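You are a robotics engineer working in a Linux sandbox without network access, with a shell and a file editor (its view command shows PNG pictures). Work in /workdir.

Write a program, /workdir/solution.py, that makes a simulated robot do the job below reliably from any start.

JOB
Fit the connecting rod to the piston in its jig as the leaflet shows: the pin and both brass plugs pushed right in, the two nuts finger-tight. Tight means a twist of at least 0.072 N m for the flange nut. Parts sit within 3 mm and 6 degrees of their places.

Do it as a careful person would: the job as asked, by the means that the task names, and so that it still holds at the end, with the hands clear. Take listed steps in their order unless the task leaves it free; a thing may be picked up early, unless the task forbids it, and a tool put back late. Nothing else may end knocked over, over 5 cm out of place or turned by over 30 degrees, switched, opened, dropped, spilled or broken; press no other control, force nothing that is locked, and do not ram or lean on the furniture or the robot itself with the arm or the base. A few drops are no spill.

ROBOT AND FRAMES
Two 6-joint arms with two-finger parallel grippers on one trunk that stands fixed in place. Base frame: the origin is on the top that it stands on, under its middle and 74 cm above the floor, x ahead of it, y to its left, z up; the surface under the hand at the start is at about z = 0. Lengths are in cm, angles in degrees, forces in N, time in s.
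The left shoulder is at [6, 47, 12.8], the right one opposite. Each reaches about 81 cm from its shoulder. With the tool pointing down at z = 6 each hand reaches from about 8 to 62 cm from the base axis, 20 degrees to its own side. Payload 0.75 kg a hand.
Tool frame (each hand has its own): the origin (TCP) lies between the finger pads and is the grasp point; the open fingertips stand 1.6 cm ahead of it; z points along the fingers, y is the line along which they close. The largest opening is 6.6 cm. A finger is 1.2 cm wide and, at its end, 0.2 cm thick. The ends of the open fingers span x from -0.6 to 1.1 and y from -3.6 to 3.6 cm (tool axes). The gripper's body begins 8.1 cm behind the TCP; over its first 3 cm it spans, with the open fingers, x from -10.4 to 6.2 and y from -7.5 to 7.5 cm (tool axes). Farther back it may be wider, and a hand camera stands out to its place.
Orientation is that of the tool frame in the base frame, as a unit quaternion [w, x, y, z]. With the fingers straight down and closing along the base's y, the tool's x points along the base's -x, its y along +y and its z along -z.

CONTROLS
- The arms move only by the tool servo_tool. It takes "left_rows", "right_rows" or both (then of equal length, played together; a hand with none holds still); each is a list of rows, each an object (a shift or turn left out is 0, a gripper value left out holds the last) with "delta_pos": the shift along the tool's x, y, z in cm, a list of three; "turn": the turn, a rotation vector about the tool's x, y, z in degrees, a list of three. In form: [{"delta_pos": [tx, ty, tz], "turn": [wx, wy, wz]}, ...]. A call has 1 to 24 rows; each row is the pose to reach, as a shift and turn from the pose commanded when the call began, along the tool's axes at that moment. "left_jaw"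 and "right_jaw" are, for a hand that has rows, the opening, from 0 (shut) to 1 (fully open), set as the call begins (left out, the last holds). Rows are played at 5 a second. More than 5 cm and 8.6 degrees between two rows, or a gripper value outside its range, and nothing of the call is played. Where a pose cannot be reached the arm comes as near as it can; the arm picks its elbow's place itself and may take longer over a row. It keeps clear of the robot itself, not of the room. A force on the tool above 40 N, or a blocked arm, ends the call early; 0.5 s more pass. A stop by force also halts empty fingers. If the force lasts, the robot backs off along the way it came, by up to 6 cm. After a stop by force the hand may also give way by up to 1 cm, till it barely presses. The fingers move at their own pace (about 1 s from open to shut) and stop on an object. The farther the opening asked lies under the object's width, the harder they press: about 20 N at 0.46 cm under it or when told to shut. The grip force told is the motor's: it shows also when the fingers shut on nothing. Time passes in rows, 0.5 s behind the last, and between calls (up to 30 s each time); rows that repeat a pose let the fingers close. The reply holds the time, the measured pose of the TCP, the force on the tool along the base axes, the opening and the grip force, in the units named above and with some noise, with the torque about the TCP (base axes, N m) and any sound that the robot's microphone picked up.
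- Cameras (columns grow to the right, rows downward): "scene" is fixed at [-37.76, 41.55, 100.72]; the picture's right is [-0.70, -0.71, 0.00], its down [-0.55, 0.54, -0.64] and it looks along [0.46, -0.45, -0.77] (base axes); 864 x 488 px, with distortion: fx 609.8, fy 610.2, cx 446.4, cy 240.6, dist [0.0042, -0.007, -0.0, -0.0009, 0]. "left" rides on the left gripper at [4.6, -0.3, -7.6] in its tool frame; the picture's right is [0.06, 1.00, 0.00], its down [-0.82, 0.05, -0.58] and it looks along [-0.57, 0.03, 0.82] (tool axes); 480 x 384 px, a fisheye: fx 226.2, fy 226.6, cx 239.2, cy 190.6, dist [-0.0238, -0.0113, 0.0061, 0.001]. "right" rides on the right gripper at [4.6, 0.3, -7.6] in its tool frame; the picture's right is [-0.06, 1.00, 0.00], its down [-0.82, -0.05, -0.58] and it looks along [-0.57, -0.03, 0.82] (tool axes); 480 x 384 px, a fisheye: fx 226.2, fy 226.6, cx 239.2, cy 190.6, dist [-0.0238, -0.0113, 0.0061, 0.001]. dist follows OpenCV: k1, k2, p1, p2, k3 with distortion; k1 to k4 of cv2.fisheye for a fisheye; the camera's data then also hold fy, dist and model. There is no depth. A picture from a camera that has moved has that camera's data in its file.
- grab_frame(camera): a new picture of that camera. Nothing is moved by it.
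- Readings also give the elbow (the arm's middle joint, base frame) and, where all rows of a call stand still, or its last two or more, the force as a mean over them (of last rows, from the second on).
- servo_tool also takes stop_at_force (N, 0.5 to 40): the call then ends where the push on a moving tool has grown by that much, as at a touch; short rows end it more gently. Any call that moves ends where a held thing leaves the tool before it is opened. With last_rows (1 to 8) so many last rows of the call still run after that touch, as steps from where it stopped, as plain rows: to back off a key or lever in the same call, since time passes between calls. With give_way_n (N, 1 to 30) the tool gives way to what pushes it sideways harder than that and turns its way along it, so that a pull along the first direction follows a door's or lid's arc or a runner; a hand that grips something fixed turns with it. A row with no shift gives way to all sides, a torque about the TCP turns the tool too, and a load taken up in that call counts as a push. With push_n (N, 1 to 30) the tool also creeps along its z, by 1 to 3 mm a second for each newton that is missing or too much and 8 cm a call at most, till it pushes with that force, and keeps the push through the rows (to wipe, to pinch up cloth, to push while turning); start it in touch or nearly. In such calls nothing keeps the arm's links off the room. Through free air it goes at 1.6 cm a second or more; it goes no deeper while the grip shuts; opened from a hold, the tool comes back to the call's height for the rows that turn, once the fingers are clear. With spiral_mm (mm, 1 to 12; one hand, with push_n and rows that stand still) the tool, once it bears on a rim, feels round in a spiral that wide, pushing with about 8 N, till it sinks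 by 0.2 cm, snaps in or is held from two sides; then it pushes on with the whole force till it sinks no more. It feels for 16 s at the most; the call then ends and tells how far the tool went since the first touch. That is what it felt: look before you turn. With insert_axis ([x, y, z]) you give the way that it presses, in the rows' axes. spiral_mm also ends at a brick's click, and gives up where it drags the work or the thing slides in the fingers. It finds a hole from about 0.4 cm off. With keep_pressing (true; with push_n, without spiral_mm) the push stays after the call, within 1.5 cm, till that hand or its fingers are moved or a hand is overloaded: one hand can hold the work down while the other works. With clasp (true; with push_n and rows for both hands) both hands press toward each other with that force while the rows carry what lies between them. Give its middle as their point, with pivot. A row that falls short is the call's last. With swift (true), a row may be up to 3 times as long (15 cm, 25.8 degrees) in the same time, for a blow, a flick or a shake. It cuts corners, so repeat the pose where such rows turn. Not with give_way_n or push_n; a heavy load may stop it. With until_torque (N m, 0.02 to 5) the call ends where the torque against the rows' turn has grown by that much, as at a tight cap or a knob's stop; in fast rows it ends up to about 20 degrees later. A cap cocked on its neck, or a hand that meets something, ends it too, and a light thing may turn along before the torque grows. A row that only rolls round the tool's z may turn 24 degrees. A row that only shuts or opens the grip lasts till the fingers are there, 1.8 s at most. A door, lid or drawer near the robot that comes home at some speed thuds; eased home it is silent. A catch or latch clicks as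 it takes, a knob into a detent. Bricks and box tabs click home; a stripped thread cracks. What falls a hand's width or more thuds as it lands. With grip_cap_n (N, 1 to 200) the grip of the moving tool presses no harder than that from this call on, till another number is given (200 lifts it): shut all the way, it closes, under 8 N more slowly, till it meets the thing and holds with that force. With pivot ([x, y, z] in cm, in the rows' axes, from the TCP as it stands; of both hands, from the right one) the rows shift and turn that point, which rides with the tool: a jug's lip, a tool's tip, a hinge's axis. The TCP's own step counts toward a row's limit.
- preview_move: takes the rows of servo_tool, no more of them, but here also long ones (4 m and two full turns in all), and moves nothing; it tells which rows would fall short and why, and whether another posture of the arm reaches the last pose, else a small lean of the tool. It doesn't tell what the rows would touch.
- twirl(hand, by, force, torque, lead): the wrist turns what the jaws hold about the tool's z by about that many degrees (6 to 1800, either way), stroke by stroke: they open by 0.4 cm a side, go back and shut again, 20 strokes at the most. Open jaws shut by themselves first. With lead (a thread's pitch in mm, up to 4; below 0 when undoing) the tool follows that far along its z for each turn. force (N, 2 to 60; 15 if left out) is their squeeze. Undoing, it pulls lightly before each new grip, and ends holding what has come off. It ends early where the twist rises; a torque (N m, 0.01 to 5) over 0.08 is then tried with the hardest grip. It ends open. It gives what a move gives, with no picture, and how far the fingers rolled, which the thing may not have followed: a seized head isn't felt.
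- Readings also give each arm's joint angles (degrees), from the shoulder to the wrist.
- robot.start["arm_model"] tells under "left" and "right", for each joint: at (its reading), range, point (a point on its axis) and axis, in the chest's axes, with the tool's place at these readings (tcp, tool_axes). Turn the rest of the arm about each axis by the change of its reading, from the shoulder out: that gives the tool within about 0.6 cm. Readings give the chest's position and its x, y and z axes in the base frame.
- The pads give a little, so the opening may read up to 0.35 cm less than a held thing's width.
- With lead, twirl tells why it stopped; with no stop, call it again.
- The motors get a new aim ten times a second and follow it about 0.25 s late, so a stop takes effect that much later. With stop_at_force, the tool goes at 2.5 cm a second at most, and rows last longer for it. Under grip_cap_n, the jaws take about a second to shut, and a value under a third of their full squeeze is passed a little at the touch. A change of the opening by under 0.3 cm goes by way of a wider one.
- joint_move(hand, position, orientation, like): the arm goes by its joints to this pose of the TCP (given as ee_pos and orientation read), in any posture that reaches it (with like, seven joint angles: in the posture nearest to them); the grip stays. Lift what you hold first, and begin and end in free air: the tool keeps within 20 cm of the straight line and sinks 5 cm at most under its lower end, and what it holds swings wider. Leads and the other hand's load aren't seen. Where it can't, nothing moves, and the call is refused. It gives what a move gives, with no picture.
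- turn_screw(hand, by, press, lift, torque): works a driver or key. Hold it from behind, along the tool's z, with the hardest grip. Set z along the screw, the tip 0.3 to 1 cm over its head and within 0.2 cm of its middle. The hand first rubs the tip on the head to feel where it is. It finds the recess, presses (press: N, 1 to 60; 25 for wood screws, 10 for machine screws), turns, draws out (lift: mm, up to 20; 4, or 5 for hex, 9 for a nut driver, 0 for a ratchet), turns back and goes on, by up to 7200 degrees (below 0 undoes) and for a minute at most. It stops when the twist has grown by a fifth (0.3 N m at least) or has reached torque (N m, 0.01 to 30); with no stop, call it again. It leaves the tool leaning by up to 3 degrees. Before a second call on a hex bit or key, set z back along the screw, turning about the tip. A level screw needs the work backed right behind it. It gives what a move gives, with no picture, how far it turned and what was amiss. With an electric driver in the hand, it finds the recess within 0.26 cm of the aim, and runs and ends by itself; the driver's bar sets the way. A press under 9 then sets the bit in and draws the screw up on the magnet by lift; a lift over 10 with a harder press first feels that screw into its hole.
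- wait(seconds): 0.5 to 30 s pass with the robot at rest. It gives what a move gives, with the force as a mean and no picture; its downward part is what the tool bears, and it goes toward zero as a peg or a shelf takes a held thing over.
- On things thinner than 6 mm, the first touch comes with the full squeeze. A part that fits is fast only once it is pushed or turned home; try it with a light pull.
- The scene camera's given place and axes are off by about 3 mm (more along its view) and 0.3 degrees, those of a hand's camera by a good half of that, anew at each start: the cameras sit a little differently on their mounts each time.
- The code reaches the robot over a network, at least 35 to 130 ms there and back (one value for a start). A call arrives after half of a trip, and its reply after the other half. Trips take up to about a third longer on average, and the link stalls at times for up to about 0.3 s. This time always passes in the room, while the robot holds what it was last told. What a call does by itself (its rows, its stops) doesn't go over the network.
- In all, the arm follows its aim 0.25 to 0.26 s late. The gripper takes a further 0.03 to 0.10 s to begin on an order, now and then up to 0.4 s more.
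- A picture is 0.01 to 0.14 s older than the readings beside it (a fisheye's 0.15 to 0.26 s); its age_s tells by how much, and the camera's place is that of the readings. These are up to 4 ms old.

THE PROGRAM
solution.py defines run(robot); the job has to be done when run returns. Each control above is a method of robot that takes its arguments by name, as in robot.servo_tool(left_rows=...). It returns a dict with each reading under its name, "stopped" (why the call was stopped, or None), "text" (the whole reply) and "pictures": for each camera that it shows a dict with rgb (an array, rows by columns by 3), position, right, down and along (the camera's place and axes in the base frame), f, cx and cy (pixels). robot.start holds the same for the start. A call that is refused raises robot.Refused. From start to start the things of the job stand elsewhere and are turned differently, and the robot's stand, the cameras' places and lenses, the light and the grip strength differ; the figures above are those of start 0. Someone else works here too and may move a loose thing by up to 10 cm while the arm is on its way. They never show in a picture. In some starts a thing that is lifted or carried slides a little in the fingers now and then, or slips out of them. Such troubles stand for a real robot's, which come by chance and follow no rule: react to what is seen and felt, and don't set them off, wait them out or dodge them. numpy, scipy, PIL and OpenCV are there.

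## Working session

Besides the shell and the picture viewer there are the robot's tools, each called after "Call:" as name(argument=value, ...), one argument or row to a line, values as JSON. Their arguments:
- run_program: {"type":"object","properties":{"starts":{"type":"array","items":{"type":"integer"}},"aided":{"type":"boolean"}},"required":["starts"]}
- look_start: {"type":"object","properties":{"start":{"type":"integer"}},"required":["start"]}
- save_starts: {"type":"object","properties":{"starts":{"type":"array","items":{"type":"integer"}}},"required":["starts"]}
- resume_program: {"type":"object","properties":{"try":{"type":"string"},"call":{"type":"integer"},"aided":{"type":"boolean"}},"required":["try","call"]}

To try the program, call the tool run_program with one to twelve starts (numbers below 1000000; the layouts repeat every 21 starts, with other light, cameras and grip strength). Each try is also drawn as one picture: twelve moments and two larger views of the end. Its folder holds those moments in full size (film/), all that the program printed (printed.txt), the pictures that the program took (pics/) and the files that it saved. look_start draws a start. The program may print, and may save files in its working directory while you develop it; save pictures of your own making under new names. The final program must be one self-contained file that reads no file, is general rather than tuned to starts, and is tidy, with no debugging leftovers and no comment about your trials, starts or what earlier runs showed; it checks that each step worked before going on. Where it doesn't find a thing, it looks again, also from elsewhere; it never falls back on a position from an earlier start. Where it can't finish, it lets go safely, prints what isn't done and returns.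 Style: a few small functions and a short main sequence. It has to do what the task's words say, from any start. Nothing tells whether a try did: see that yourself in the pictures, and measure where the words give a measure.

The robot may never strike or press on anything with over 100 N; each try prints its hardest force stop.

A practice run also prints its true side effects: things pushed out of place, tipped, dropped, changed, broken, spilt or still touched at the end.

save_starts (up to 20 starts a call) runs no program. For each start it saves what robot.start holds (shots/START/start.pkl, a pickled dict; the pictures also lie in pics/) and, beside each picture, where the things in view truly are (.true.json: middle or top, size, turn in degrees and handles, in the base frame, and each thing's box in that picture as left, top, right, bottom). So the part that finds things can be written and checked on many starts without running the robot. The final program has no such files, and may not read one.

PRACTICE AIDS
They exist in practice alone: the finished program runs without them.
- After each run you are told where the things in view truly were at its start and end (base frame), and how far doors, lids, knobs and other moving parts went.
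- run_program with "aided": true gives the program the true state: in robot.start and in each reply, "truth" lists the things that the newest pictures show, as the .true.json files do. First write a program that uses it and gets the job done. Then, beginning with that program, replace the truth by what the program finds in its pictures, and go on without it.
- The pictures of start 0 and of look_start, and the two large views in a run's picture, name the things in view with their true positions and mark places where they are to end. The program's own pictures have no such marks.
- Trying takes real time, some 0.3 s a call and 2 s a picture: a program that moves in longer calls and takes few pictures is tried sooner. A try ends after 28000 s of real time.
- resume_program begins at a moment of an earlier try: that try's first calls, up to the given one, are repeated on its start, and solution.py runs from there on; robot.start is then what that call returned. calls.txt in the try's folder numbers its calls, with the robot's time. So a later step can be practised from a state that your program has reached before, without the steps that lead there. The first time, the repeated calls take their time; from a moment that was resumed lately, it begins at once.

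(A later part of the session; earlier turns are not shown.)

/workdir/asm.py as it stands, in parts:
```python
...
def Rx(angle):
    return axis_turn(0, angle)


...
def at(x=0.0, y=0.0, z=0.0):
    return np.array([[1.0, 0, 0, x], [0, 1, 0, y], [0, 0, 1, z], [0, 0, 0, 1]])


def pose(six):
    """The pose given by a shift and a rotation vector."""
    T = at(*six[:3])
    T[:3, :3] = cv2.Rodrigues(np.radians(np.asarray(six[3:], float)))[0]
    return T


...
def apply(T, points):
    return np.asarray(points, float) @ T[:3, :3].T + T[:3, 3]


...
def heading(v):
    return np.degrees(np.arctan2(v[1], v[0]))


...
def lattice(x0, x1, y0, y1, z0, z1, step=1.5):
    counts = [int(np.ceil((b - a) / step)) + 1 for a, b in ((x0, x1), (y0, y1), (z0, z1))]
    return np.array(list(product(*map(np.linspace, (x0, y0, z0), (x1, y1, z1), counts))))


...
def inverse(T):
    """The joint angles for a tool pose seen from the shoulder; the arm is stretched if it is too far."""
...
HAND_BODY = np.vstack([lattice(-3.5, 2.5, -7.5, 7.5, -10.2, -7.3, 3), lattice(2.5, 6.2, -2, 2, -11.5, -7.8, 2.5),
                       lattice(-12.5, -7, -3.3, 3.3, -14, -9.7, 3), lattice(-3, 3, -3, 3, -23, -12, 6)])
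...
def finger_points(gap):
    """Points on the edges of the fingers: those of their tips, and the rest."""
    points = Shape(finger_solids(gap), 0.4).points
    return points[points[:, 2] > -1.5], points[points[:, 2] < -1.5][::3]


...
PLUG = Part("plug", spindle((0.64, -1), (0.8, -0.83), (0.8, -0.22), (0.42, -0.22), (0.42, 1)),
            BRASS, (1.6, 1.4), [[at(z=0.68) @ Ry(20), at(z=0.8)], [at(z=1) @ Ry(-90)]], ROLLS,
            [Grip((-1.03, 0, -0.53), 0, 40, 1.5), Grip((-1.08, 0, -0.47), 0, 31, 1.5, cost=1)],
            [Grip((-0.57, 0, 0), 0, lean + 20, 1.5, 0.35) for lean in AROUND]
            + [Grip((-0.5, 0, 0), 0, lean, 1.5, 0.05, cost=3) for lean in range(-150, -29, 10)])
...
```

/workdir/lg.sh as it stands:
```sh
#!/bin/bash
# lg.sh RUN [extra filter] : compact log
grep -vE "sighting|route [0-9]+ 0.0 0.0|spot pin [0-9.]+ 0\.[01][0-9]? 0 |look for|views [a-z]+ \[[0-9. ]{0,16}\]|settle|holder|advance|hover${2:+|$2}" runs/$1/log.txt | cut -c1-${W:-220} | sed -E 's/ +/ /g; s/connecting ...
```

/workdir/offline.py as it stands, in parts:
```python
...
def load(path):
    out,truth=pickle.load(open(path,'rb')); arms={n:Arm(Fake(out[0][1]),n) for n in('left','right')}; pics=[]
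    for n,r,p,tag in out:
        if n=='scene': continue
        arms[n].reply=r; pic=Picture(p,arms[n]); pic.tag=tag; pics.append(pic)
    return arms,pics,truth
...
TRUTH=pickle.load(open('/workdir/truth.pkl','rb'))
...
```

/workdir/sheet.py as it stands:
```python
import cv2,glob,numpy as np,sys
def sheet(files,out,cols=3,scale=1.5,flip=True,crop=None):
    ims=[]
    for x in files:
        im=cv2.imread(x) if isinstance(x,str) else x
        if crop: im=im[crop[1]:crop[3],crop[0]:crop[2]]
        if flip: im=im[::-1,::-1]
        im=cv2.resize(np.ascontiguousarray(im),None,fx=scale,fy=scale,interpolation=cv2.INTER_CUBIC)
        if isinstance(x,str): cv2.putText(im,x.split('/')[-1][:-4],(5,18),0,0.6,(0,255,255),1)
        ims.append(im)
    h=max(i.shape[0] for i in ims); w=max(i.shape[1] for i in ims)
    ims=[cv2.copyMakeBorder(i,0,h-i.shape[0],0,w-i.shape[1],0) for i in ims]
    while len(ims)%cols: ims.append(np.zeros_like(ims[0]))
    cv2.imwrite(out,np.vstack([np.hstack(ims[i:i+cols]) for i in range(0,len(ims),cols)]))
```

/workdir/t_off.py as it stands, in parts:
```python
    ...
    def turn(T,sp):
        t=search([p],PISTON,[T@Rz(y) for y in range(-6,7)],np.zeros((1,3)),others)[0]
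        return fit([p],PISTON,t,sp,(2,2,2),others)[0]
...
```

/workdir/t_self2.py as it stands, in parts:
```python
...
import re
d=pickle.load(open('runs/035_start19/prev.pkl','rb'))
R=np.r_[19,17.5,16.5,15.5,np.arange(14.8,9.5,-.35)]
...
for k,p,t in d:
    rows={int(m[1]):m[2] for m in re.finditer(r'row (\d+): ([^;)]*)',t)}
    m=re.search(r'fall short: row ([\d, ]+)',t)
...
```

```bash
cd /workdir && cat > t_self3.py <<'E'
from offline import *
import re
d=pickle.load(open('runs/035_start19/prev.pkl','rb'))
R=np.r_[19,17.5,16.5,15.5,np.arange(14.8,9.5,-.35)]
B=[];OK=[];BAD=[]
for k,p,t in d:
    rows={int(m[1]):m[2] for m in re.finditer(r'row (\d+): ([^;)]*)',t)}
    first=min(rows) if rows else 25
    why=rows.get(first,'')
    if 'joint' in why or first>24: continue
    B.append((k,p[first-2],p[first-1],first))
pickle.dump(B,open('tmp/self_B.pkl','wb'))
def dist(P,a,b):
    a=np.array(a,float);ax=np.subtract(b,a); t=np.clip((P-a)@ax/(ax@ax),0,1); return norm(P-a-t[:,None]*ax,axis=1).min()
print('az z yaw lean roll gap | r_ok | tips fingers body  | ext')
for k,A,C,first in sorted(B,key=lambda b:-b[3])[:70]:
    tips,rest=finger_points(k[5])
    print(np.array(k),round(R[first-6],2),np.array([dist(apply(A,p),(6,47,0),(6,47,5.1)) for p in (tips,rest,HAND_BODY)]+[dist(apply(A,HAND_BODY),(6,47,0),(6,47,16))]))
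E
python t_self3.py
```

```text
az z yaw lean roll gap | r_ok | tips fingers body  | ext
[-95.69   0.4   34.12 -41.5  -15.     2.4 ] 9.9 [ 9.13 10.6  13.43 11.82]
[-83.57   0.4    6.34 -28.76  15.     2.4 ] 10.25 [ 9.6  10.56 11.22  9.49]
[ 18.33   0.4  326.41 -40.64  15.     2.4 ] 10.6 [10.25 11.38 13.94 12.38]
[-75.4    3.   162.91  38.56 -15.     2.4 ] 10.6 [10.05 11.43 15.22  9.01]
[-102.74    0.4   354.13  -37.17    0.      2.4 ] 10.6 [10.44 11.8  13.2  11.57]
[ -1.19   0.4  352.87 -27.77   0.     2.4 ] 10.6 [10.43 11.18 11.61  9.72]
[-32.64   1.5   14.75 -40.31   0.     6.6 ] 10.6 [ 9.91 11.48 13.97 11.87]
[-32.64   1.5   14.75 -40.31   0.     2.4 ] 10.95 [10.33 11.86 14.26 12.21]
[-72.39   3.   339.72 -21.67   0.     2.4 ] 10.95 [10.59 10.68 12.22  8.47]
[-117.82    0.4    23.84  -37.76    0.      2.4 ] 10.95 [10.12 11.25 13.03 11.38]
[-77.02   1.5  345.38 -25.33   0.     2.4 ] 10.95 [10.82 11.09 11.92  9.33]
[-76.25   0.4  326.82 -41.18   0.     2.4 ] 10.95 [10.37 11.06 13.2  11.63]
[-73.21   0.4  148.58  27.53 -15.     2.4 ] 10.95 [10.08 10.39 12.48  6.48]
[-87.18   0.4  128.91  57.17 -15.     2.4 ] 10.95 [10.01 11.32 14.74 12.92]
[-32.64   1.5   14.75 -40.31   0.     0.  ] 10.95 [10.56 11.92 14.26 12.21]
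[  7.72   0.4   26.48 -34.83   0.     0.  ] 10.95 [10.53 11.23 12.48 10.73]
[  7.72   0.4   26.48 -34.83   0.     2.4 ] 11.3 [10.41 11.28 12.78 11.08]
[-42.96   1.5  154.09  43.99 -15.     2.4 ] 11.3 [10.7  12.01 15.71 10.64]
[-52.64   0.4  334.62 -21.64   0.     2.4 ] 11.3 [10.68 10.62 10.67  8.68]
[-90.19   3.    29.17 -27.55 -15.     2.4 ] 11.3 [10.49 11.43 14.21 10.89]
[  5.58   3.   357.63 -38.14   0.     2.4 ] 11.3 [11.05 12.56 15.34 12.48]
[-118.04    1.5     4.28  -36.65   15.      2.4 ] 11.3 [10.69 12.06 13.94 12.07]
[-15.81   5.5    7.76 -19.29   0.     2.4 ] 11.3 [10.76 11.8  14.23  8.77]
[-37.27   0.4   35.5  -38.01 -15.     2.4 ] 11.3 [10.47 11.7  14.2  12.63]
[-21.64   0.4   48.8  -37.84 -15.     2.4 ] 11.3 [10.24 11.13 13.63 12.51]
[-83.48   3.   155.91  40.56 -15.     2.4 ] 11.3 [10.7  11.99 16.03 10.25]
[-47.57   0.4  171.65  22.34 -15.     2.4 ] 11.3 [10.43 11.09 11.66  4.05]
[-83.66   5.5   34.78 -27.43   0.     2.4 ] 11.3 [10.22 11.13 14.79  9.51]
[  2.4    5.5    6.65 -14.31   0.     2.4 ] 11.3 [10.77 11.55 13.5   7.87]
[ 12.91   1.5  336.31 -22.66   0.     2.4 ] 11.3 [10.81 10.8  11.54  8.91]
[  7.99   3.   349.12 -30.31   0.     2.4 ] 11.3 [11.22 12.01 14.02 10.76]
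[-13.17   0.4  157.97  32.78 -15.     2.4 ] 11.3 [10.67 11.4  13.91  7.36]
[ 13.48   3.   161.13  46.29 -15.     2.4 ] 11.3 [10.86 12.53 16.71 11.74]
[-41.24   5.5  346.47 -34.63  15.     6.6 ] 11.3 [11.67 13.36 16.71 12.04]
[ -6.37   5.5  345.27  -4.32  15.     0.  ] 11.3 [10.84 11.19 12.38  6.7 ]
[ 11.85   3.   311.32 -35.93   0.     0.  ] 11.3 [11.   11.04 12.69 10.47]
[ -6.37   5.5  345.27  -4.32  15.     2.4 ] 11.65 [11.36 11.49 12.57  7.03]
[-64.77   5.5    3.58  -4.77 -15.     2.4 ] 11.65 [11.19 11.49 12.3   6.67]
[-43.16   0.4  323.58 -33.23   0.     2.4 ] 11.65 [10.97 11.11 12.54 10.79]
[-82.09   1.5   51.48 -40.6    0.     2.4 ] 11.65 [10.33 10.6  12.38 11.4 ]
[  6.81   5.5  154.42  15.87   0.     2.4 ] 11.65 [10.58 10.79 13.65  4.43]
[-26.29   1.5   28.64 -31.2   15.     2.4 ] 11.65 [10.5  10.71 11.83  9.7 ]
[-89.67   3.   155.99  44.24 -15.     2.4 ] 11.65 [11.09 12.55 16.76 11.52]
[ 17.58   5.5    1.07 -34.06 -15.     2.4 ] 11.65 [11.52 13.17 16.47 12.16]
[-94.84   5.5  165.18  36.28 -15.     2.4 ] 11.65 [11.04 12.99 17.18 10.63]
[-120.19    0.4   165.07   29.83  -15.      2.4 ] 11.65 [10.98 11.78 13.59  6.66]
[-36.6    0.4  354.08 -17.26   0.     2.4 ] 11.65 [11.4  11.49 10.66  8.79]
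[-58.85   3.     0.14 -37.72  15.     2.4 ] 11.65 [11.13 12.62 15.39 12.78]
[-72.37   5.5  101.26  37.53 -15.     2.4 ] 11.65 [10.33 11.   13.87  8.61]
[-88.24   3.   334.41 -37.71   0.     2.4 ] 11.65 [11.25 12.02 14.95 11.99]
[-12.55   3.    30.4  -17.77   0.     2.4 ] 11.65 [10.46 10.52 11.98  8.29]
[-110.95    1.5    13.91  -26.69    0.      2.4 ] 11.65 [10.98 11.77 12.71 10.3 ]
[ -3.54   0.4  349.57 -12.51  15.     2.4 ] 11.65 [11.36 11.04 10.14  8.22]
[-10.76   0.4  310.42 -29.01  15.     2.4 ] 11.65 [10.87 11.05 12.73 11.45]
[-64.77   5.5    3.58  -4.77 -15.     6.6 ] 11.65 [11.54 11.87 12.3   6.67]
[-64.77   5.5    3.58  -4.77 -15.     0.  ] 11.65 [11.15 11.44 12.3   6.67]
[-21.38   5.5  142.4   50.85   0.     0.  ] 11.65 [11.24 12.53 16.4  12.48]
[ 11.85   3.   311.32 -35.93   0.     2.4 ] 12.0 [10.94 11.01 13.14 11.15]
[-41.24   5.5  346.47 -34.63  15.     2.4 ] 12.0 [11.81 13.65 17.23 12.74]
[-67.84   3.   332.55 -26.5  -15.     2.4 ] 12.0 [11.02 11.   12.37  9.28]
[  9.4    5.5  138.91  20.34   0.     2.4 ] 12.0 [10.61 10.76 13.22  6.53]
[  2.14   5.5  284.24 -22.88  15.     2.4 ] 12.0 [10.77 11.32 13.79  8.37]
[ 12.77   5.5   23.8  -39.16   0.     2.4 ] 12.0 [11.2  12.89 17.05 12.69]
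[-73.72   3.   334.77 -17.57   0.     2.4 ] 12.0 [11.2  11.19 12.23  8.66]
[ 11.44   5.5  331.78  -7.67   0.     2.4 ] 12.0 [11.05 11.07 12.64  7.03]
[-57.1    0.4  122.74  42.11   0.     2.4 ] 12.0 [10.42 10.41 10.92  8.3 ]
[-59.13   0.4  112.39  35.16 -15.     2.4 ] 12.0 [10.66 10.7  11.48  9.72]
[-56.96   5.5  139.48  35.     0.     2.4 ] 12.0 [10.84 11.52 14.86  9.14]
[-117.44    0.4    29.99  -26.64    0.      2.4 ] 12.0 [10.97 11.3  11.98 10.17]
[-84.87   0.4   85.77 -29.7  -15.     2.4 ] 12.0 [10.27 10.16  9.89  8.19]
```

```bash
cd /workdir && cat > t_self4.py <<'E'
from offline import *
B=pickle.load(open('tmp/self_B.pkl','rb'))
mid=[(k,(A+C)/2) for k,A,C,f in B if f>5 and k[5]==2.4]
far=[(k,C) for k,A,C,f in B if f==5 and k[5]==2.4]
Ts=np.array([inv(at(6,47))@T for k,T in mid]); print(len(Ts))
def dist(P,a,b):
    ax=b-a; t=np.clip((P-a)@ax/(ax@ax),0,1); return norm(P-a-t[...,None]*ax,axis=-1)
def clear(x,K):
    a,b=x[:3],x[3:6]; S=x[6:].reshape(K,4)
    pts=np.vstack([S[:,:3],S[:,:3]*[1,-1,1]]); r=np.r_[S[:,3],S[:,3]]
    P=np.einsum('nij,kj->nki',Ts[:,:3,:3],pts)+Ts[:,None,:3,3]
    return (dist(P,a,b)-r)
rng=np.random.default_rng(0)
for K in(3,4,5,6):
    best=None
    for trial in range(25):
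        S=np.c_[rng.uniform(-8,5,K),rng.uniform(0,5,K),rng.uniform(-14,1,K),rng.uniform(10,14,K)]
        S[0]=[0,1,0,11]
        x0=np.r_[0,0,0,0,0,5,S.ravel()]
        r=least_squares(lambda x:np.r_[clear(x,K).min(1),0.01*(x-x0)],x0,loss='soft_l1',f_scale=.2,max_nfev=60)
        if best is None or r.cost<best.cost: best=r
    e=clear(best.x,K); print(K,best.cost,best.x[:6],'\n',best.x[6:].reshape(K,4),np.bincount(e.argmin(1)%K),np.percentile(e.min(1),[1,5,25,50,75,95,99]))
E
time python t_self4.py
```

```text
340
3 20.963644764104437 [ 1.4  -0.62  4.88 -2.2  -1.33  5.18] 
 [[ -0.2    1.24  -1.7   11.65]
 [ -2.26  10.51 -24.79  22.39]
 [  1.84   3.11  -4.66  10.73]] [188  46 106] [-1.14 -0.71 -0.32 -0.02  0.33  1.1   2.04]
4 16.470556496675158 [ 1.5  -0.8   5.07 -2.01 -1.49  5.49] 
 [[  0.26   1.31   0.82  10.23]
 [ -0.43  13.79 -10.14   7.22]
 [ -1.11   2.52  -3.77  10.89]
 [  2.14   3.33  -5.02  10.39]] [ 96  30  98 116] [-0.83 -0.58 -0.25 -0.    0.28  1.03  2.03]
5 16.053034415177034 [ 1.36 -0.74  4.98 -2.   -1.36  5.18] 
 [[  0.56   1.21   2.63   9.41]
 [ -1.8   13.27 -15.41  12.63]
 [  0.06   1.53  -0.55  10.78]
 [  2.     3.24  -4.91  10.64]
 [ -1.65   2.95  -4.04  10.55]] [ 31  33  91 125  60] [-0.95 -0.56 -0.25 -0.01  0.26  1.01  2.13]
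6 18.99396623417698 [-1.22  4.36  3.65 -0.33 -0.06  4.86] 
 [[  0.22   1.38   0.99  11.81]
 [  3.89   0.24  -8.35  10.03]
 [ -1.99  16.24 -17.34  14.68]
 [  2.18   3.52  -4.77  11.89]
 [ -5.88   1.89  -8.57  10.72]
 [ -1.44   2.71  -4.1   12.44]] [103   0  31 125   3  78] [-1.37 -0.89 -0.28 -0.    0.28  0.95  1.88]
real	1m15.197s
user	2m2.729s
sys	0m0.074s
```

```bash
cd /workdir && cat > t_self5.py <<'E'
from offline import *
import matplotlib; matplotlib.use('Agg'); import matplotlib.pyplot as plt
E
python -c "import matplotlib" 2>&1; cat > t_self5.py <<'E'
from offline import *
B=pickle.load(open('tmp/self_B.pkl','rb'))
# carve: for each (az,z) cell, min radius reached by finger points in OK poses
az=np.arange(-150,50,10); zs=np.arange(0,16,1.5); M=np.full((len(zs),len(az)),99.)
for k,A,C,f in B:
    if f<=5: continue
    P=apply(inv(at(6,47))@A,np.vstack(finger_points(k[5])))
    a=np.degrees(np.arctan2(P[:,1],P[:,0])); r=norm(P[:,:2],axis=1)
    i=np.clip((P[:,2]/1.5).astype(int),0,len(zs)-1); j=np.clip(((a+150)/10).astype(int),0,len(az)-1)
    np.minimum.at(M,(i,j),r)
np.set_printoptions(precision=1,linewidth=200); print(az); print(np.c_[zs,M])
E
python t_self5.py
```

```text
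Traceback (most recent call last):
  File "<string>", line 1, in <module>
    import matplotlib
ModuleNotFoundError: No module named 'matplotlib'
[-150 -140 -130 -120 -110 -100  -90  -80  -70  -60  -50  -40  -30  -20  -10    0   10   20   30   40]
[[ 0.  99.  14.3 11.1 10.1 10.3  9.3  9.1  9.6 10.6 10.7 10.5 10.4 10.6 10.2 10.6 10.4 10.3 10.5 13.  99. ]
 [ 1.5 99.  12.8 11.2 10.5 10.5 10.3  9.5 10.  10.  10.9 10.7 10.6 10.3  9.9 10.8 10.6 10.7 10.9 13.2 99. ]
 [ 3.  99.  12.8 11.6 11.5 11.  10.7 10.1 10.2 10.1 11.  11.2 11.2 11.  10.6 10.5 10.8 10.9 10.9 11.4 14.3]
 [ 4.5 14.3 12.  11.6 11.4 11.3 10.8 10.5 10.  10.5 11.1 11.1 11.4 10.9 10.8 10.4 10.6 10.8 11.5 12.  14. ]
 [ 6.  12.5 11.6 11.3 11.2 11.1 10.5  9.9  9.6 10.2 10.9 10.9 11.1 10.5 10.1  9.8  9.9 10.6 10.7 11.4 11.6]
 [ 7.5 12.4 11.7 11.2 11.2 11.  10.5  9.7  9.6 10.1 10.4 10.7 10.9 10.4  9.9  9.6  9.9 10.4 10.8 11.3 11.7]
 [ 9.  12.2 11.7 11.1 10.9 10.9 10.4 10.   9.2  9.8 10.1  9.7  9.2  9.6  9.6  9.6  9.1  9.7 10.5 10.8 11.5]
 [10.5 12.  11.1 10.9 10.4 10.5 10.2  9.6  9.1  8.7  9.6  9.1  9.2  9.4  9.2  8.2  8.6  8.6  9.6 10.9 11.3]
 [12.  12.9 13.1 10.3 10.2 10.1 10.1  8.5  8.2  8.4  8.8  9.4  9.3  9.1  8.8  8.2  8.5  8.4  9.4  9.5 99. ]
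 [13.5 99.  12.7 11.5 10.4 10.1 10.6  9.4 10.   8.7  9.   9.1  9.9 10.   8.7  8.2  8.2  9.2  9.3 99.  99. ]
 [15.  99.  99.  99.  12.2 11.8 99.  99.  99.  99.  11.  10.8 10.6 10.7 10.7 10.3 13.  99.  99.  99.  99. ]]
```

```bash
cd /workdir && python - <<'E'
from offline import *
for s in range(20):
    T=TRUTH[s] if not isinstance(TRUTH,dict) else TRUTH.get(s)
    if T is None: continue
    items=T if isinstance(T,list) else T.values()
    for t in items:
        c=np.array(t['centre']); 
        for side in(1,-1):
            d=c[:2]-[6,47*side]
            if norm(d)<17 and t['name'] in('pin plug','flange nut','gudgeon pin','rod shell','setting mandrel','rod cap'): print(s,t['name'],c,'r',round(norm(d),1),'az',round(heading(d*[1,side])),'yaw rel',round((t['yaw']-heading(d)+180)%360-180),t.get('tilt'))
E
./lg.sh 034_start19 | sed -n '/CHECKPOINT 3/,$p' | head -70
```

```text
0 pin plug [11.6 32.6  0.7] r 15.5 az -69 yaw rel 163 160
0 setting mandrel [ 17.  -35.    1.7] r 16.3 az -47 yaw rel -52 11
0 flange nut [ 20.1 -43.5   0.5] r 14.5 az -14 yaw rel -95 0
3 pin plug [ 3.5 34.   0.7] r 13.2 az -101 yaw rel -46 20
4 pin plug [-3.1 34.7  0.7] r 15.3 az -126 yaw rel 14 20
4 setting mandrel [  7.  -32.6   1.7] r 14.4 az -86 yaw rel -58 0
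5 pin plug [18.3 35.6  1. ] r 16.8 az -43 yaw rel 32 90
6 pin plug [14.3 36.5  0.7] r 13.4 az -52 yaw rel -177 20
7 flange nut [  3.2 -30.9   1.7] r 16.3 az -100 yaw rel -36 0
9 pin plug [15.5 35.8  0.7] r 14.7 az -50 yaw rel 69 20
10 pin plug [ 3.1 35.1  0.7] r 12.2 az -104 yaw rel 50 20
12 pin plug [12.8 32.5  0.7] r 16.0 az -65 yaw rel 179 20
13 pin plug [ 3.4 34.5  0.7] r 12.8 az -102 yaw rel -129 20
13 rod shell [  2.7 -32.1   0.8] r 15.3 az -102 yaw rel -34 0
14 pin plug [ 0.  32.7  0.7] r 15.5 az -113 yaw rel -32 27
17 pin plug [-2.8 33.4  0.7] r 16.2 az -123 yaw rel 112 20
17 setting mandrel [ 17.7 -38.3   1.7] r 14.6 az -37 yaw rel 153 0
17 flange nut [ -0.6 -34.7   0.5] r 14.0 az -118 yaw rel 150 0
17 flange nut [  3.1 -31.3   0.5] r 16.0 az -100 yaw rel 152 0
19 pin plug [ 4.2 35.4  0.7] r 11.7 az -99 yaw rel 173 20
[261 470s] CHECKPOINT 3 cpu 63.89
[261 470s] === STEP plug
[261 470s] views left [13.19 8.92 8.92]
[261 470s] route 31 21.91 0.3
[264 482s] route 13 20.26 0.3
[269 496s] spot plug 0.69 0.31 0.22 [ 4.38 35.45 0.83 18.89 13.46 -107.87]
[269 496s] choose plug 10.0 ('left', 13, array([ 39. , 6. , 0.68, -10.47, 18.13, 59.37]))
[271 502s] last look plug 0.31 [ 0. 0. -0.01] [ 0.3 -0.16 3.24] TRUE [([15.9, 1.6, 7.2], 93.0, 11), ([4.2, 35.4, 0.7], 74.0, 20)]
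[272 504s] !! servo_tool ["left hand out of reach, approached as far as the arm can: row 3 (row 3: the arm would meet the robot's body; short by 0.5 cm and 1.0 degrees)"]
[272 504s] TROUBLE plug the left arm was stopped: out of reach
[272 504s] views left [ 1.67 13.06 1.67]
[279 519s] spot plug 0.73 0.27 0.2 [ 4.4 35.49 0.78 18.58 13.75 -105.81]
[279 519s] choose plug 20.32 ('left', 8, array([ 39. , 6. , 0.68, 145.57, 84.04, -25.67]))
[282 536s] last look plug 0.33 [-0.04 -0.19 -0.01] [ 0.23 -0.05 0.37] TRUE [([15.9, 1.6, 7.2], 93.0, 11), ([4.2, 35.4, 0.7], 74.0, 20)]
[283 538s] !! servo_tool ["left hand out of reach, approached as far as the arm can: row 7 (row 7: the arm would meet the robot's body; short by 0.4 cm and 0.0 degrees)"]
[283 538s] TROUBLE plug the left arm was stopped: out of reach
[283 538s] views left [ 1.67 13.06 1.67]
[284 542s] !! servo_tool ["left hand out of reach, approached as far as the arm can: row 1 (row 1: the arm would meet the robot's body; short by 2.1 cm and 0.0 degrees)"]
[289 554s] spot plug 0.56 0.27 0.21 [ 4.33 35.53 0.71 19.43 13.27 -110.12]
[289 554s] choose plug 23.52 ('left', 14, array([ 39. , 6. , 0.68, 145.57, 84.04, -25.67]))
[289 554s] route 14 4.71 0.22
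[291 561s] last look plug 0.29 [ 0.04 -0.06 -0. ] [ 0.16 -0.19 5.22] TRUE [([15.9, 1.6, 7.2], 93.0, 11), ([4.2, 35.4, 0.7], 74.0, 20)]
[292 563s] !! servo_tool ["left hand out of reach, approached as far as the arm can: row 5 (row 5: the arm would meet the robot's body; short by 0.3 cm and 0.0 degrees)"]
[292 563s] TROUBLE plug the left arm was stopped: out of reach
[292 563s] route 45 4.89 0.24
[300 586s] spot plug 0.69 0.29 0.21 [ 4.38 35.48 0.73 18.82 13.57 -107.22]
[300 586s] choose plug 30.0 ('left', 13, array([ 39. , 6. , 0.68, -10.47, 18.13, 59.37]))
[301 593s] !! servo_tool ["left hand out of reach, approached as far as the arm can: row 11 (row 11: the arm would meet the robot's body; short by 0.3 cm and 4.0 degrees)"]
[301 593s] TROUBLE plug the left arm was stopped: out of reach
[309 611s] spot plug 0.66 0.3 0.19 [ 4.38 35.48 0.73 18.79 13.56 -107.18]
[309 611s] choose plug 38.05 ('left', 8, array([ 39. , 6. , 0.68, 145.57, 84.04, -25.67]))
[312 627s] last look plug 0.33 [-0.04 -0.1 -0.01] [ 0.31 -0.17 3.12] TRUE [([15.9, 1.6, 7.2], 93.0, 11), ([4.2, 35.4, 0.7], 74.0, 20)]
[313 629s] !! servo_tool ["left hand out of reach, approached as far as the arm can: row 5 (row 5: the arm would meet the robot's body; short by 0.6 cm and 1.0 degrees)"]
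[313 629s] TROUBLE plug the left arm was stopped: out of reach
[314 632s] !! servo_tool ["left hand out of reach, approached as far as the arm can: row 1 (row 1: the arm would meet the robot's body; short by 1.5 cm and 0.0 degrees)"]
[315 634s] !! servo_tool ["left hand out of reach, approached as far as the arm can: row 1 (row 1: the arm would meet the robot's body; short by 1.3 cm and 0.0 degrees)"]
[316 637s] !! servo_tool ["left hand out of reach, approached as far as the arm can: row 1 (row 1: the arm would meet the robot's body; short by 1.1 cm and 0.0 degrees)"]
[324 656s] spot plug 0.51 0.24 0.29 [ 12.76 -24.25 1.58 16.28 15.41 -92.14]
[324 656s] spot plug 0.26 0.18 0.18 [ 12.58 -25.13 0.53 17.68 14.52 -100.06]
[324 656s] spot plug 0.23 0.18 0.18 [ 12.53 -24.97 0.89 -0.02 -0.01 -106.13]
[324 656s] spot plug 0.19 0.22 0.29 [ 12.81 -24.19 1.23 58.93 15.16 -91.38]
[324 656s] spot plug 1 0.08 0.09 [ 5.28 -13.02 0.68 -7.85 18.99 44.52]
[331 681s] spot plug 0.5 0.25 0.41 [ 1.39 -27.28 0.89 -40.47 -96.62 -50.65]
[331 681s] spot plug 0.37 0.22 0.31 [ 12.78 -23.91 1.41 -116.78 -20.1 -116.76]
[331 681s] spot plug 0.13 0.12 0.13 [ 5.1 -13.52 1.03 -13.79 16.68 78.27]
[331 681s] spot plug 1 0.24 0.41 [ 1.43 -27.28 0.83 65.18 -74.65 88.51]
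[331 681s] choose plug 20.74 ('right', 8, array([ 21.5 , -11.5 , 0.68, 0. , 160. , 0. ]))
[331 681s] route 15 5.48 0.3
[333 697s] last look plug 0.1 [-0.4 1.14 0.01] [ 0.05 -0.01 -2.62] TRUE [([15.9, 1.6, 7.2], 93.0, 11), ([4.2, 35.4, 0.7], 74.0, 20)]
[333 697s] TROUBLE plug the plug is no longer there
[341 715s] spot plug 0.65 0.31 0.21 [ 4.4 35.43 0.87 18.44 13.7 -105.61]
[341 715s] choose plug 40.68 ('left', 14, array([ 39. , 6. , 0.68, 145.57, 84.04, -25.67]))
[343 724s] last look plug 0.27 [-0.16 -0.28 -0.03] [ 0.12 -0.08 2.2 ] TRUE [([15.9, 1.6, 7.2], 93.0, 11), ([4.2, 35.4, 0.7], 74.0, 20)]
[351 736s] gripped plug 0.71 [ 0.06 0.02 -0.11 -0.1 0.32 0.26]
[353 740s] TROUBLE plug the plug was not gripped well
[353 740s] route 47 6.18 0.38
[357 755s] route 8 1.36 0.02
[362 768s] spot plug 0.67 0.31 0.21 [ 4.54 35.86 0.74 19.9 12.62 -113.91]
[362 768s] choose plug 32.76 ('left', 14, array([ 39. , 6. , 0.68, 145.57, 84.04, -25.67]))
[362 768s] route 39 5.48 0.3
[365 782s] last look plug 0.29 [ 0.02 -0.05 -0.02] [ 0.12 -0.11 2.58] TRUE [([15.9, 1.6, 7.2], 93.0, 11), ([4.4, 35.8, 0.7], 66.0, 37)]
[367 786s] !! servo_tool ["left hand out of reach, approached as far as the arm can: row 5 (row 5: the arm would meet the robot's body; short by 0.5 cm and 1.0 degrees)"]
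[367 786s] TROUBLE plug the left arm was stopped: out of reach
[374 800s] spot plug 0.69 0.33 0.21 [ 4.56 35.81 0.8 19.32 13.03 -110.7 ]
[374 800s] choose plug 40.0 ('left', 13, array([ 39. , 6. , 0.68, -10.47, 18.13, 59.37]))
[374 800s] route 13 1.38 0.02
[375 805s] !! servo_tool ["left hand out of reach, approached as far as the arm can: row 6 (row 6: the arm would meet the robot's body; short by 0.5 cm and 4.0 degrees)"]
[375 805s] TROUBLE plug the left arm was stopped: out of reach
[383 827s] spot plug 0.69 0.32 0.2 [ 4.58 35.81 0.82 19.67 12.8 -112.69]
[383 827s] choose plug 41.94 ('left', 26, array([39. , 6. , 0.8, 0. , 0. , 60. ]))
```

```bash
cd /workdir && ./lg.sh 034_start13 | sed -n '/CHECKPOINT 3/,$p' | head -70
```

```text
[325 664s] CHECKPOINT 3 cpu 105.29
[325 664s] === STEP plug
[333 691s] spot plug 0.52 0.25 0.4 [ -0.51 -26.86 0.91 98.14 -21.27 136.24]
[333 691s] spot plug 0.13 0.25 0.4 [ -0.51 -26.86 0.91 -12.55 -107.23 -16.85]
[333 691s] spot plug 1 0.23 0.4 [ -0.03 -26.89 -0.04 -0.7 59.34 -2.51]
[340 719s] spot plug 0.52 0.33 0.41 [ 15.6 -25.33 0.77 77.46 -63.65 77.39]
[340 719s] spot plug 0.15 0.32 0.41 [ 15.6 -25.33 0.77 77.81 -63.4 77.72]
[340 719s] spot plug 1 0.33 0.41 [ 15.6 -25.33 0.77 77.46 -63.65 77.39]
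[340 719s] views left [11.84 1.67 1.67]
[348 742s] spot plug 0.67 0.36 0.21 [ 3.92 34.82 0.71 8.6 18.56 -49.24]
[348 742s] choose plug 40.87 ('left', 13, array([ 0.5 , 16.5 , 0.68, -15.69, 15.69, 89. ]))
[348 742s] route 29 11.22 0.33
[351 756s] last look plug 0.31 [ 0.04 -0.03 -0.01] [-0.21 -0.17 -0.42] TRUE [([16.0, 1.7, 7.2], 91.0, 98), ([3.4, 34.5, 0.7], 129.0, 20)]
[352 758s] !! servo_tool ["left hand out of reach, approached as far as the arm can: row 6 (row 6: the arm would meet the robot's body; short by 0.3 cm and 0.0 degrees)"]
[352 758s] TROUBLE plug the left arm was stopped: out of reach
[352 758s] views left [11.61 1.67 1.67]
[352 758s] route 25 13.75 1.89
[360 778s] spot plug 0.68 0.36 0.22 [ 3.92 34.83 0.71 8.55 18.59 -48.9 ]
[360 778s] choose plug 45.23 ('left', 14, array([ 0.5 , 16.5 , 0.8 , 127.28, 127.28, 0. ]))
[362 786s] last look plug 0.32 [-0.04 0.09 -0.02] [-0.18 -0.19 0.3 ] TRUE [([16.0, 1.7, 7.2], 91.0, 98), ([3.4, 34.5, 0.7], 129.0, 20)]
[371 800s] gripped plug 1.44 [ 0.08 -0.15 -0.02 -0.09 0.53 -0.2 ]
[372 801s] !! servo_tool ["left hand out of reach, approached as far as the arm can: row 2 (row 2: the arm would meet the robot's body; short by 1.5 cm and 0.0 degrees)"]
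[372 801s] TROUBLE plug the left arm was stopped: out of reach
[372 801s] route 37 10.9 1.19
[373 807s] !! servo_tool ['heard: thud, thud, thud', 'stopped in row 14 (left hand): the held thing left the tool; the commanded pose is now the measured one']
[373 807s] TROUBLE plug the left arm was stopped: stopped in row 14 (left hand): the held thing left the tool; the commanded pose is now the measured one
[382 828s] spot plug 1 0.05 0.07 [ 6.99 26.2 0.77 49.28 21.59 -125.21]
[387 851s] route 16 0.64 0.0
[391 863s] spot plug 0.51 0.28 0.38 [ 15.61 -25.32 0.83 44.54 -81.7 44.54]
[391 863s] spot plug 0.14 0.28 0.38 [ 15.63 -25.31 0.84 -48.33 -80.29 -48.12]
[391 863s] spot plug 0.13 0.28 0.38 [ 15.63 -25.3 0.84 63.16 -72.84 63.18]
[391 863s] spot plug 1 0.05 0.04 [ 15.63 -28.99 2.03 0.01 -0.04 22.85]
[391 863s] route 14 5.48 0.3
[417 926s] spot plug 0.5 0.35 0.45 [ -0.4 -26.86 0.72 -62.79 -73.22 -62.77]
[417 926s] spot plug 1 0.32 0.45 [ -0.4 -26.84 0.65 -56.37 -82.83 -68.58]
[424 948s] spot plug 0.54 0.3 0.39 [ 15.66 -25.38 1.1 32.05 -85.83 32. ]
[424 948s] spot plug 0.17 0.29 0.39 [ 15.66 -25.38 1.1 -90.7 -52.32 -90.77]
[424 948s] spot plug 1 0.29 0.4 [ 15.67 -25.37 1.08 -60.82 -74.25 -60.9 ]
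[424 948s] views right [18.31 8.92 32.22]
[429 968s] spot plug 0.2 0.13 0.13 [ 36.41 -30.5 1.32 -49.53 47.06 63.91]
[429 968s] spot plug 1 0.11 0.12 [ 36.36 -37.81 3.13 37.19 -10.79 122.5 ]
[429 968s] views right [ 1.67 1.67 10.58]
[437 996s] spot plug 0.6 0.33 0.42 [ -0.4 -26.83 1.3 103.98 -37.93 103.94]
[437 996s] spot plug 0.43 0.28 0.37 [ 15.6 -25.47 1.19 -16.55 -88.84 -16.74]
[437 996s] spot plug 0.18 0.34 0.42 [ -0.4 -26.83 1.3 31.71 -85.79 31.82]
[437 996s] spot plug 0.13 0.05 0.05 [ 15.69 -29.04 1.36 0. -0.02 22.69]
[437 996s] spot plug 1 0.09 0.09 [ 4.4 -32.1 0.6 -0.01 -0.07 -19.87]
[437 996s] route 11 4.76 0.23
[460 1047s] route 13 1.62 0.03
[462 1052s] spot plug 0.49 0.26 0.39 [ -0.51 -26.82 0.9 65.69 -76.82 91.8 ]
[462 1052s] spot plug 0.13 0.27 0.39 [ -0.33 -26.79 0.8 105.61 -36. 105.57]
[462 1052s] spot plug 1 0.26 0.39 [ -0.51 -26.82 0.9 65.69 -76.82 91.8 ]
[470 1085s] spot plug 0.55 0.29 0.39 [ 15.74 -25.18 1.04 62.81 -73.06 62.89]
[470 1085s] spot plug 0.15 0.29 0.39 [ 15.73 -25.24 0.84 15.5 -82. 18.05]
[470 1085s] spot plug 0.13 0.29 0.39 [ 15.75 -25.18 1.03 30.22 -86.17 30.33]
[470 1085s] spot plug 0.12 0.11 0.11 [ 3.82 -31.83 0.83 18.63 13.82 -105.66]
[470 1085s] spot plug 1 0.29 0.39 [ 15.74 -25.18 1.04 62.81 -73.06 62.89]
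[476 1114s] !! servo_tool ["right hand out of reach, approached as far as the arm can: row 7 (row 7: the arm would meet the robot's body; short by 0.3 cm and 5.0 degrees)"]
[476 1114s] spot plug 0.46 0.32 0.38 [ -0.3 -26.81 0.79 -127.15 -0.44 -127.02]
[476 1114s] spot plug 0.17 0.29 0.38 [ -0.23 -26.81 0.71 1.06 -78.6 -1.49]
[476 1114s] spot plug 1 0.1 0.08 [ 4.06 -31.95 1.7 0.11 -0.01 162.16]
[477 1122s] END
```

```bash
cd /workdir && cat > t_self6.py <<'E'
from offline import *
B=pickle.load(open('tmp/self_B.pkl','rb'))
def dist(P,a,b):
    a=np.array(a,float);ax=np.subtract(b,a); t=np.clip((P-a)@ax/(ax@ax),0,1); return norm(P-a-t[:,None]*ax,axis=1)
groups={'body':lattice(-3.5, 2.5, -7.5, 7.5, -10.2, -7.3, 3),'cam':lattice(2.5, 6.2, -2, 2, -11.5, -7.8, 2.5),'motor':lattice(-12.5, -7, -3.3, 3.3, -14, -9.7, 3),'wrist':lattice(-3, 3, -3, 3, -23, -12, 6)}
rows=[]
for k,A,C,f in B:
    if f<=5 or k[5]!=2.4: continue
    T=inv(at(6,47))@(A+C)/2
    tips,rest=finger_points(k[5])
    r=[dist(apply(T,p),(0,0,4.5),(0,0,5.5)).min() for p in (tips,rest,*groups.values())]
    e=[dist(apply(T,p),(0,0,11),(0,0,30)).min() for p in (groups.values())]
    rows.append([*k[:5],*r,*e])
rows=np.array(rows); np.set_printoptions(precision=1,linewidth=200)
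m=rows[:,5:7].min(1)
print('finger min pct',np.percentile(m,[0,5,25,50,75,90,95,100]))
print('az z yaw lean roll | tips rest body cam motor wrist | up: body cam motor wrist')
print(rows[np.argsort(-m)][:60])
print('mins',rows[:,5:].min(0))
E
python t_self6.py; grep -iE "side effect|dropped|slip|pushed out" runs/034_start13/printed.txt | head; ls runs/034_start13
```

```text
finger min pct [ 9.5 10.1 10.6 11.  11.4 11.9 13.2 14.6]
az z yaw lean roll | tips rest body cam motor wrist | up: body cam motor wrist
[[-121.3    3.    87.1   32.7    0.    15.6   14.6   12.4   17.8   18.5   19.    10.7   17.3   14.9   15.7]
 [ -80.9    0.4   67.9   49.3  -15.    15.7   14.5   12.2   17.5   18.7   18.5   12.1   18.5   16.9   17.6]
 [   6.3    0.4  276.6   25.3    0.    15.6   13.9   11.2   16.8   17.4   17.4   10.6   16.8   15.    15.1]
 [ -96.1    0.4   97.4   -8.2    0.    15.6   13.9   11.2   17.    16.9   17.3   10.6   16.3   16.2   15.2]
 [ -55.3    0.4   97.2  -37.7    0.    15.5   13.9   11.2   16.6   18.1   17.2   10.9   16.1   19.1   15.6]
 [ -24.6    0.4   82.    25.6    0.    15.5   13.8   11.1   16.6   17.4   17.2   10.6   16.7   15.    15.1]
 [  15.2    0.4  120.7  -31.5  -15.    15.4   13.7   10.9   17.8   15.8   17.1   11.3   17.4   16.3   16.3]
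 [ -60.1    0.4   79.7   29.3    0.    15.4   13.7   10.9   16.4   17.4   16.9   10.5   16.6   14.8   15. ]
 [ -34.     3.    76.7   51.3    0.    15.1   13.6   11.1   16.5   17.7   17.3   10.3   16.8   14.5   15.4]
 [-105.4    0.4   70.    39.1  -15.    14.5   13.6   11.4   16.6   18.4   17.8   11.2   17.2   16.2   16.6]
 [  -5.5    0.4  301.3   35.3   15.    15.5   13.6   11.    16.1   19.7   16.9   11.3   16.7   17.6   16.3]
 [   0.5    1.5   72.3  -33.3   15.    15.2   13.4   11.1   15.5   20.6   16.8   11.1   14.    21.2   14.9]
 [ -10.6    0.4   69.   -30.    15.    15.3   13.4   11.1   14.9   21.    16.4   11.6   13.9   21.7   14.9]
 [ -66.8    1.5   88.2   54.4    0.    14.4   13.4   11.3   17.2   16.7   17.7   10.6   18.1   13.7   16.4]
 [ -47.6    0.4   75.4   32.7    0.    15.3   13.2   10.4   15.9   17.3   16.3   10.2   16.2   14.6   14.7]
 [ -41.5    0.4   90.8   42.     0.    14.4   13.2   10.9   17.1   16.1   17.2   10.2   17.8   13.7   15.6]
 [ -16.2    0.4  284.7   35.7   15.    13.9   13.2   11.3   16.4   17.8   17.9   10.6   16.8   15.5   16.2]
 [ -67.5    1.5   88.7   37.1    0.    14.4   13.2   11.    16.7   16.6   17.3    9.7   16.9   13.7   14.9]
 [   4.     0.4   65.8   43.1  -15.    14.3   13.2   10.8   16.1   18.    17.1   10.8   16.8   15.8   16.1]
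 [   7.3    0.4  288.8  -29.5  -15.    15.4   13.1   10.8   14.8   20.5   16.1   11.2   13.7   21.2   14.5]
 [   4.7    0.4   71.4   22.9    0.    15.2   13.    10.1   15.5   18.1   15.8    9.8   15.3   15.4   14.3]
 [-118.3    1.5  125.3   31.1    0.    13.2   12.9   12.5   18.9   15.4   18.5   11.2   18.8    9.8   16. ]
 [ -80.4    1.5   95.1  -38.8    0.    14.2   12.9   10.6   15.9   17.7   16.9    9.8   14.9   18.5   14.8]
 [   0.4    0.4  262.4   47.9    0.    13.6   12.8   11.    17.4   15.9   17.5   10.5   18.4   12.7   16.3]
 [ -54.     0.4   85.7   20.6    0.    14.4   12.8   10.1   15.8   16.4   16.5    9.5   15.7   13.9   14. ]
 [ -62.3    1.5   70.1   37.6    0.    14.9   12.8    9.9   15.4   17.5   15.6    9.7   15.5   14.1   14.2]
 [ -12.5    0.4   97.1   46.     0.    13.6   12.7   10.9   17.3   15.7   17.3   10.3   18.2   12.6   16. ]
 [-113.4    0.4   86.3   23.5  -15.    12.8   12.4   11.1   16.1   17.    17.7    9.7   16.1   14.6   15.3]
 [ -72.1    1.5  103.1   40.     0.    12.8   12.2   10.9   17.    15.6   17.4    9.6   17.3   11.5   15.2]
 [ -93.2    0.4   65.2  -25.9   15.    14.1   12.2   10.2   13.4   20.4   15.3   10.6   12.4   20.9   13.6]
 [ -24.8    0.4  296.2  -23.7  -15.    14.3   12.    10.2   13.3   20.4   15.2   10.6   12.2   20.9   13.4]
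 [ -36.7    5.5  342.7  -28.9    0.    12.    12.9   16.6   15.7   24.3   20.6   14.    11.1   23.5   15.9]
 [ -99.9    0.4   88.1  -18.7    0.    13.3   11.9    9.5   14.8   17.2   15.8    8.7   14.    17.    13.2]
 [-107.2    5.5  167.6    2.8    0.    11.9   11.9   13.2   18.1   11.9   17.2    9.6   15.6    0.8   10.3]
 [-123.1    1.5  178.6    2.5  -15.    12.9   11.9   12.1   17.8    8.3   15.3   10.9   16.9    2.    11.6]
 [-114.1    5.5   77.5  -28.1    0.    11.9   11.8   12.    15.9   19.2   18.4    8.1   11.8   18.    12.7]
 [-115.5    1.5  137.5   -8.8  -15.    13.3   11.8   10.5   17.8   12.2   16.     8.7   16.8   10.6   13.1]
 [-117.4    3.    46.4  -28.2  -15.    11.8   12.3   14.9   15.5   23.2   19.8   12.7   12.8   22.8   16.4]
 [ -29.8    0.4  281.1  -34.4    0.    12.9   11.8   10.2   14.6   19.2   16.4    9.8   13.3   20.    14.5]
 [-121.4    0.4    3.1  -10.5    0.    12.1   11.8   12.7    9.9   22.3   15.3   12.1    8.5   21.8   12.6]
 [ -95.5    5.5   88.3   31.5    0.    11.9   11.7   11.1   15.4   17.4   17.6    6.8   13.8   11.    11.9]
 [ -42.1    3.   351.8  -30.7    0.    11.7   12.6   15.7   14.3   24.    19.5   14.4   11.4   23.9   16.4]
 [ -89.7    0.4   85.7   25.4  -15.    12.1   11.7   10.5   15.5   16.4   17.1    8.9   15.5   13.9   14.6]
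 [-107.3    5.5  343.1  -36.5   15.    11.7   13.5   17.7   17.1   24.9   22.    15.4   12.9   24.4   17.9]
 [ -41.6    1.5    1.7   -0.3    0.    12.6   11.7   12.5    9.5   22.2   14.8   11.5    7.7   21.    11.3]
 [-124.2    0.4  161.6    2.7    0.    13.3   11.7   11.7   17.7    7.3   14.7   11.1   17.3    2.6   11.8]
 [ -38.9    3.   110.5  -40.3    0.    13.6   11.7    9.    15.3   14.5   15.1    8.4   13.9   15.    12.9]
 [-115.9    1.5    6.6    1.7    0.    12.7   11.6   12.4    9.3   22.1   14.4   11.3    7.6   20.7   10.5]
 [-106.9    0.4   85.7  -41.6    0.    12.7   11.6    9.8   14.6   18.4   16.1    9.7   13.4   19.7   14.6]
 [ -85.8    5.5  338.7   -6.1    0.    11.6   11.6   13.8   12.3   22.7   17.4   10.4    7.3   20.2   10.6]
 [ -41.2    5.5  346.5  -34.6   15.    11.6   13.4   17.5   16.8   24.8   21.8   15.2   12.5   24.3   17.5]
 [-107.3    3.    81.    -5.6    0.    12.4   11.6   10.    14.8   17.8   16.5    7.5   13.    15.9   12. ]
 [-104.4    3.   146.1  -22.4  -15.    13.8   11.6    9.9   17.5   10.1   14.8    7.6   15.6    9.3   11.6]
 [-113.4    0.4  154.8    8.4  -15.    12.3   11.6   12.    17.9   10.3   16.    10.4   17.5    5.9   13.1]
 [ -45.9    3.    79.4  -36.8    0.    11.9   11.6   10.8   15.    18.8   17.2    9.    12.5   19.    14. ]
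 [-111.3    3.    67.2   34.     0.    13.6   11.6    9.    14.1   17.7   15.     8.2   13.8   13.    12.7]
 [-114.     1.5  105.4   -1.1    0.    13.1   11.6    9.3   15.8   14.5   15.7    7.9   14.8   12.6   12.4]
 [ -83.7    5.5   71.3   37.5  -15.    11.6   11.6   11.4   15.3   19.2   17.8    8.3   14.    13.3   13.9]
 [  19.4    0.4   18.1    0.8    0.    13.    11.6   12.2    9.3   22.    14.    11.5    8.2   21.    11. ]
 [ -91.     1.5  139.9   27.1    0.    11.7   11.6   12.2   17.9   13.4   17.4   10.8   17.7    6.5   14.4]]
mins [ 9.6  9.5  7.1  8.   7.3 11.3  4.9  5.3  0.7  7.8]
calls.txt
cp0.pkl
cp1.pkl
cp2.pkl
cp3.pkl
film
film.png
keep.pkl
log.txt
pics
printed.txt
solution.py
```

```bash
cd /workdir && sed -n '360,374p' runs/034_start13/calls.txt | cut -c1-200; cat runs/034_start13/printed.txt | tail -20 | cut -c1-300; cat t_route.py | head -20; python - <<'E'
from offline import *
def dist(P,a,b):
    a=np.array(a,float);ax=np.subtract(b,a); t=np.clip((P-a)@ax/(ax@ax),0,1); return norm(P-a-t[:,None]*ax,axis=1)
groups={'body':lattice(-3.5, 2.5, -7.5, 7.5, -10.2, -7.3, 3),'cam':lattice(2.5, 6.2, -2, 2, -11.5, -7.8, 2.5),'motor':lattice(-12.5, -7, -3.3, 3.3, -14, -9.7, 3),'wrist':lattice(-3, 3, -3, 3, -23, -12, 6)}
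P=pose([3.92,34.83,0.71,8.55,18.59,-48.9]); g=(PLUG.grips+PLUG.spare)[14]
for turn in(Rx(0),Rx(180),Rx(160),Rx(200)):
  T=P@turn@g.pose
  if T[2,2]>-.4: continue
  print(T, inverse(inv(at(6,47,12.79))@T))
  for dz in(0,1.3,2.75,5.5):
    S=inv(at(6,47))@at(z=dz)@T; tips,rest=finger_points(1.4)
    print(dz,np.array([dist(apply(S,p),(0,0,4.5),(0,0,5.5)).min() for p in (tips,rest,*groups.values())]),np.array([dist(apply(S,p),(0,0,11),(0,0,30)).min() for p in groups.values()]))
E
```

```text
360 777.9 s grab_frame
361 786.1 s servo_tool
362 786.3 s grab_frame
363 788.8 s servo_tool
364 791.3 s servo_tool
365 792.5 s servo_tool
366 793.7 s servo_tool
367 795.0 s servo_tool
368 796.3 s servo_tool
369 797.3 s servo_tool
370 798.3 s servo_tool
371 799.8 s servo_tool
372 800.9 s servo_tool
373 807.4 s servo_tool
374 809.0 s servo_tool
Stopped because the plug is not to be found. Not done: plug, rod shell, mandrel, rod cap, nut, nut
from offline import *
import asm
def cp(run,k):
    n,st,done=pickle.load(open(f'runs/{run}/cp{k}.pkl','rb')); st.set_known(); return st
if __name__=='__main__':
    ims=[]
    for run,k in(('029_start0',7),('029_start4',8),('029_start6',3)):
        st=cp(run,k); h=st.heights
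        im=cv2.applyColorMap(np.uint8(np.sqrt(h/28)*255),cv2.COLORMAP_JET)[::-1,::-1]
        ims.append(cv2.resize(im,None,fx=1.6,fy=1.6,interpolation=cv2.INTER_NEAREST))
    cv2.imwrite('tmp/a.png',np.vstack(ims))
[[ 0.42 -0.76 -0.5   4.25]
 [-0.49 -0.65  0.58 34.44]
 [-0.76  0.   -0.64  2.12]
 [ 0.    0.    0.    1.  ]] [-71.28   9.92 141.36 -16.99  77.01 169.41]
0 [11.11 11.4  12.55 17.64 15.29 18.19] [11.98 18.56  9.92 16.93]
1.3 [10.95 11.4  13.02 17.68 16.02 18.71] [11.89 18.2   9.92 16.93]
2.75 [10.87 11.55 13.67 17.82 16.93 19.37] [11.89 17.9   9.92 16.93]
5.5 [11.02 12.3  15.22 18.41 18.83 20.84] [11.89 17.65  9.92 16.93]
[[ 0.3  -0.64 -0.71  4.62]
 [-0.61 -0.7   0.37 34.8 ]
 [-0.74  0.32 -0.6   2.03]
 [ 0.    0.    0.    1.  ]] [ -56.92   10.06  145.67  -23.87   75.24 -168.34]
0 [10.43 10.41 10.74 16.45 12.29 15.94] [11.58 17.8   7.09 15.17]
1.3 [10.34 10.37 10.94 16.45 13.21 16.39] [11.14 17.34  7.09 15.16]
2.75 [10.35 10.4  11.34 16.51 14.15 16.99] [10.82 16.94  7.09 15.16]
5.5 [10.67 10.97 12.53 16.98 16.07 18.4 ] [10.69 16.5   7.09 15.16]
[[ 0.56 -0.79 -0.26  3.84]
 [-0.39 -0.52  0.76 34.13]
 [-0.74 -0.32 -0.6   2.04]
 [ 0.    0.    0.    1.  ]] [-83.79  15.19 135.79 -10.31  81.89 150.18]
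0 [11.41 12.55 14.86 18.93 17.98 20.51] [13.65 19.71 14.25 19.33]
1.3 [11.22 12.59 15.42 18.97 18.63 20.98] [13.65 19.39 14.25 19.33]
2.75 [11.15 12.79 16.15 19.12 19.44 21.58] [13.65 19.13 14.25 19.33]
5.5 [11.3  13.59 17.77 19.71 21.15 22.94] [13.65 18.93 14.25 19.33]
```

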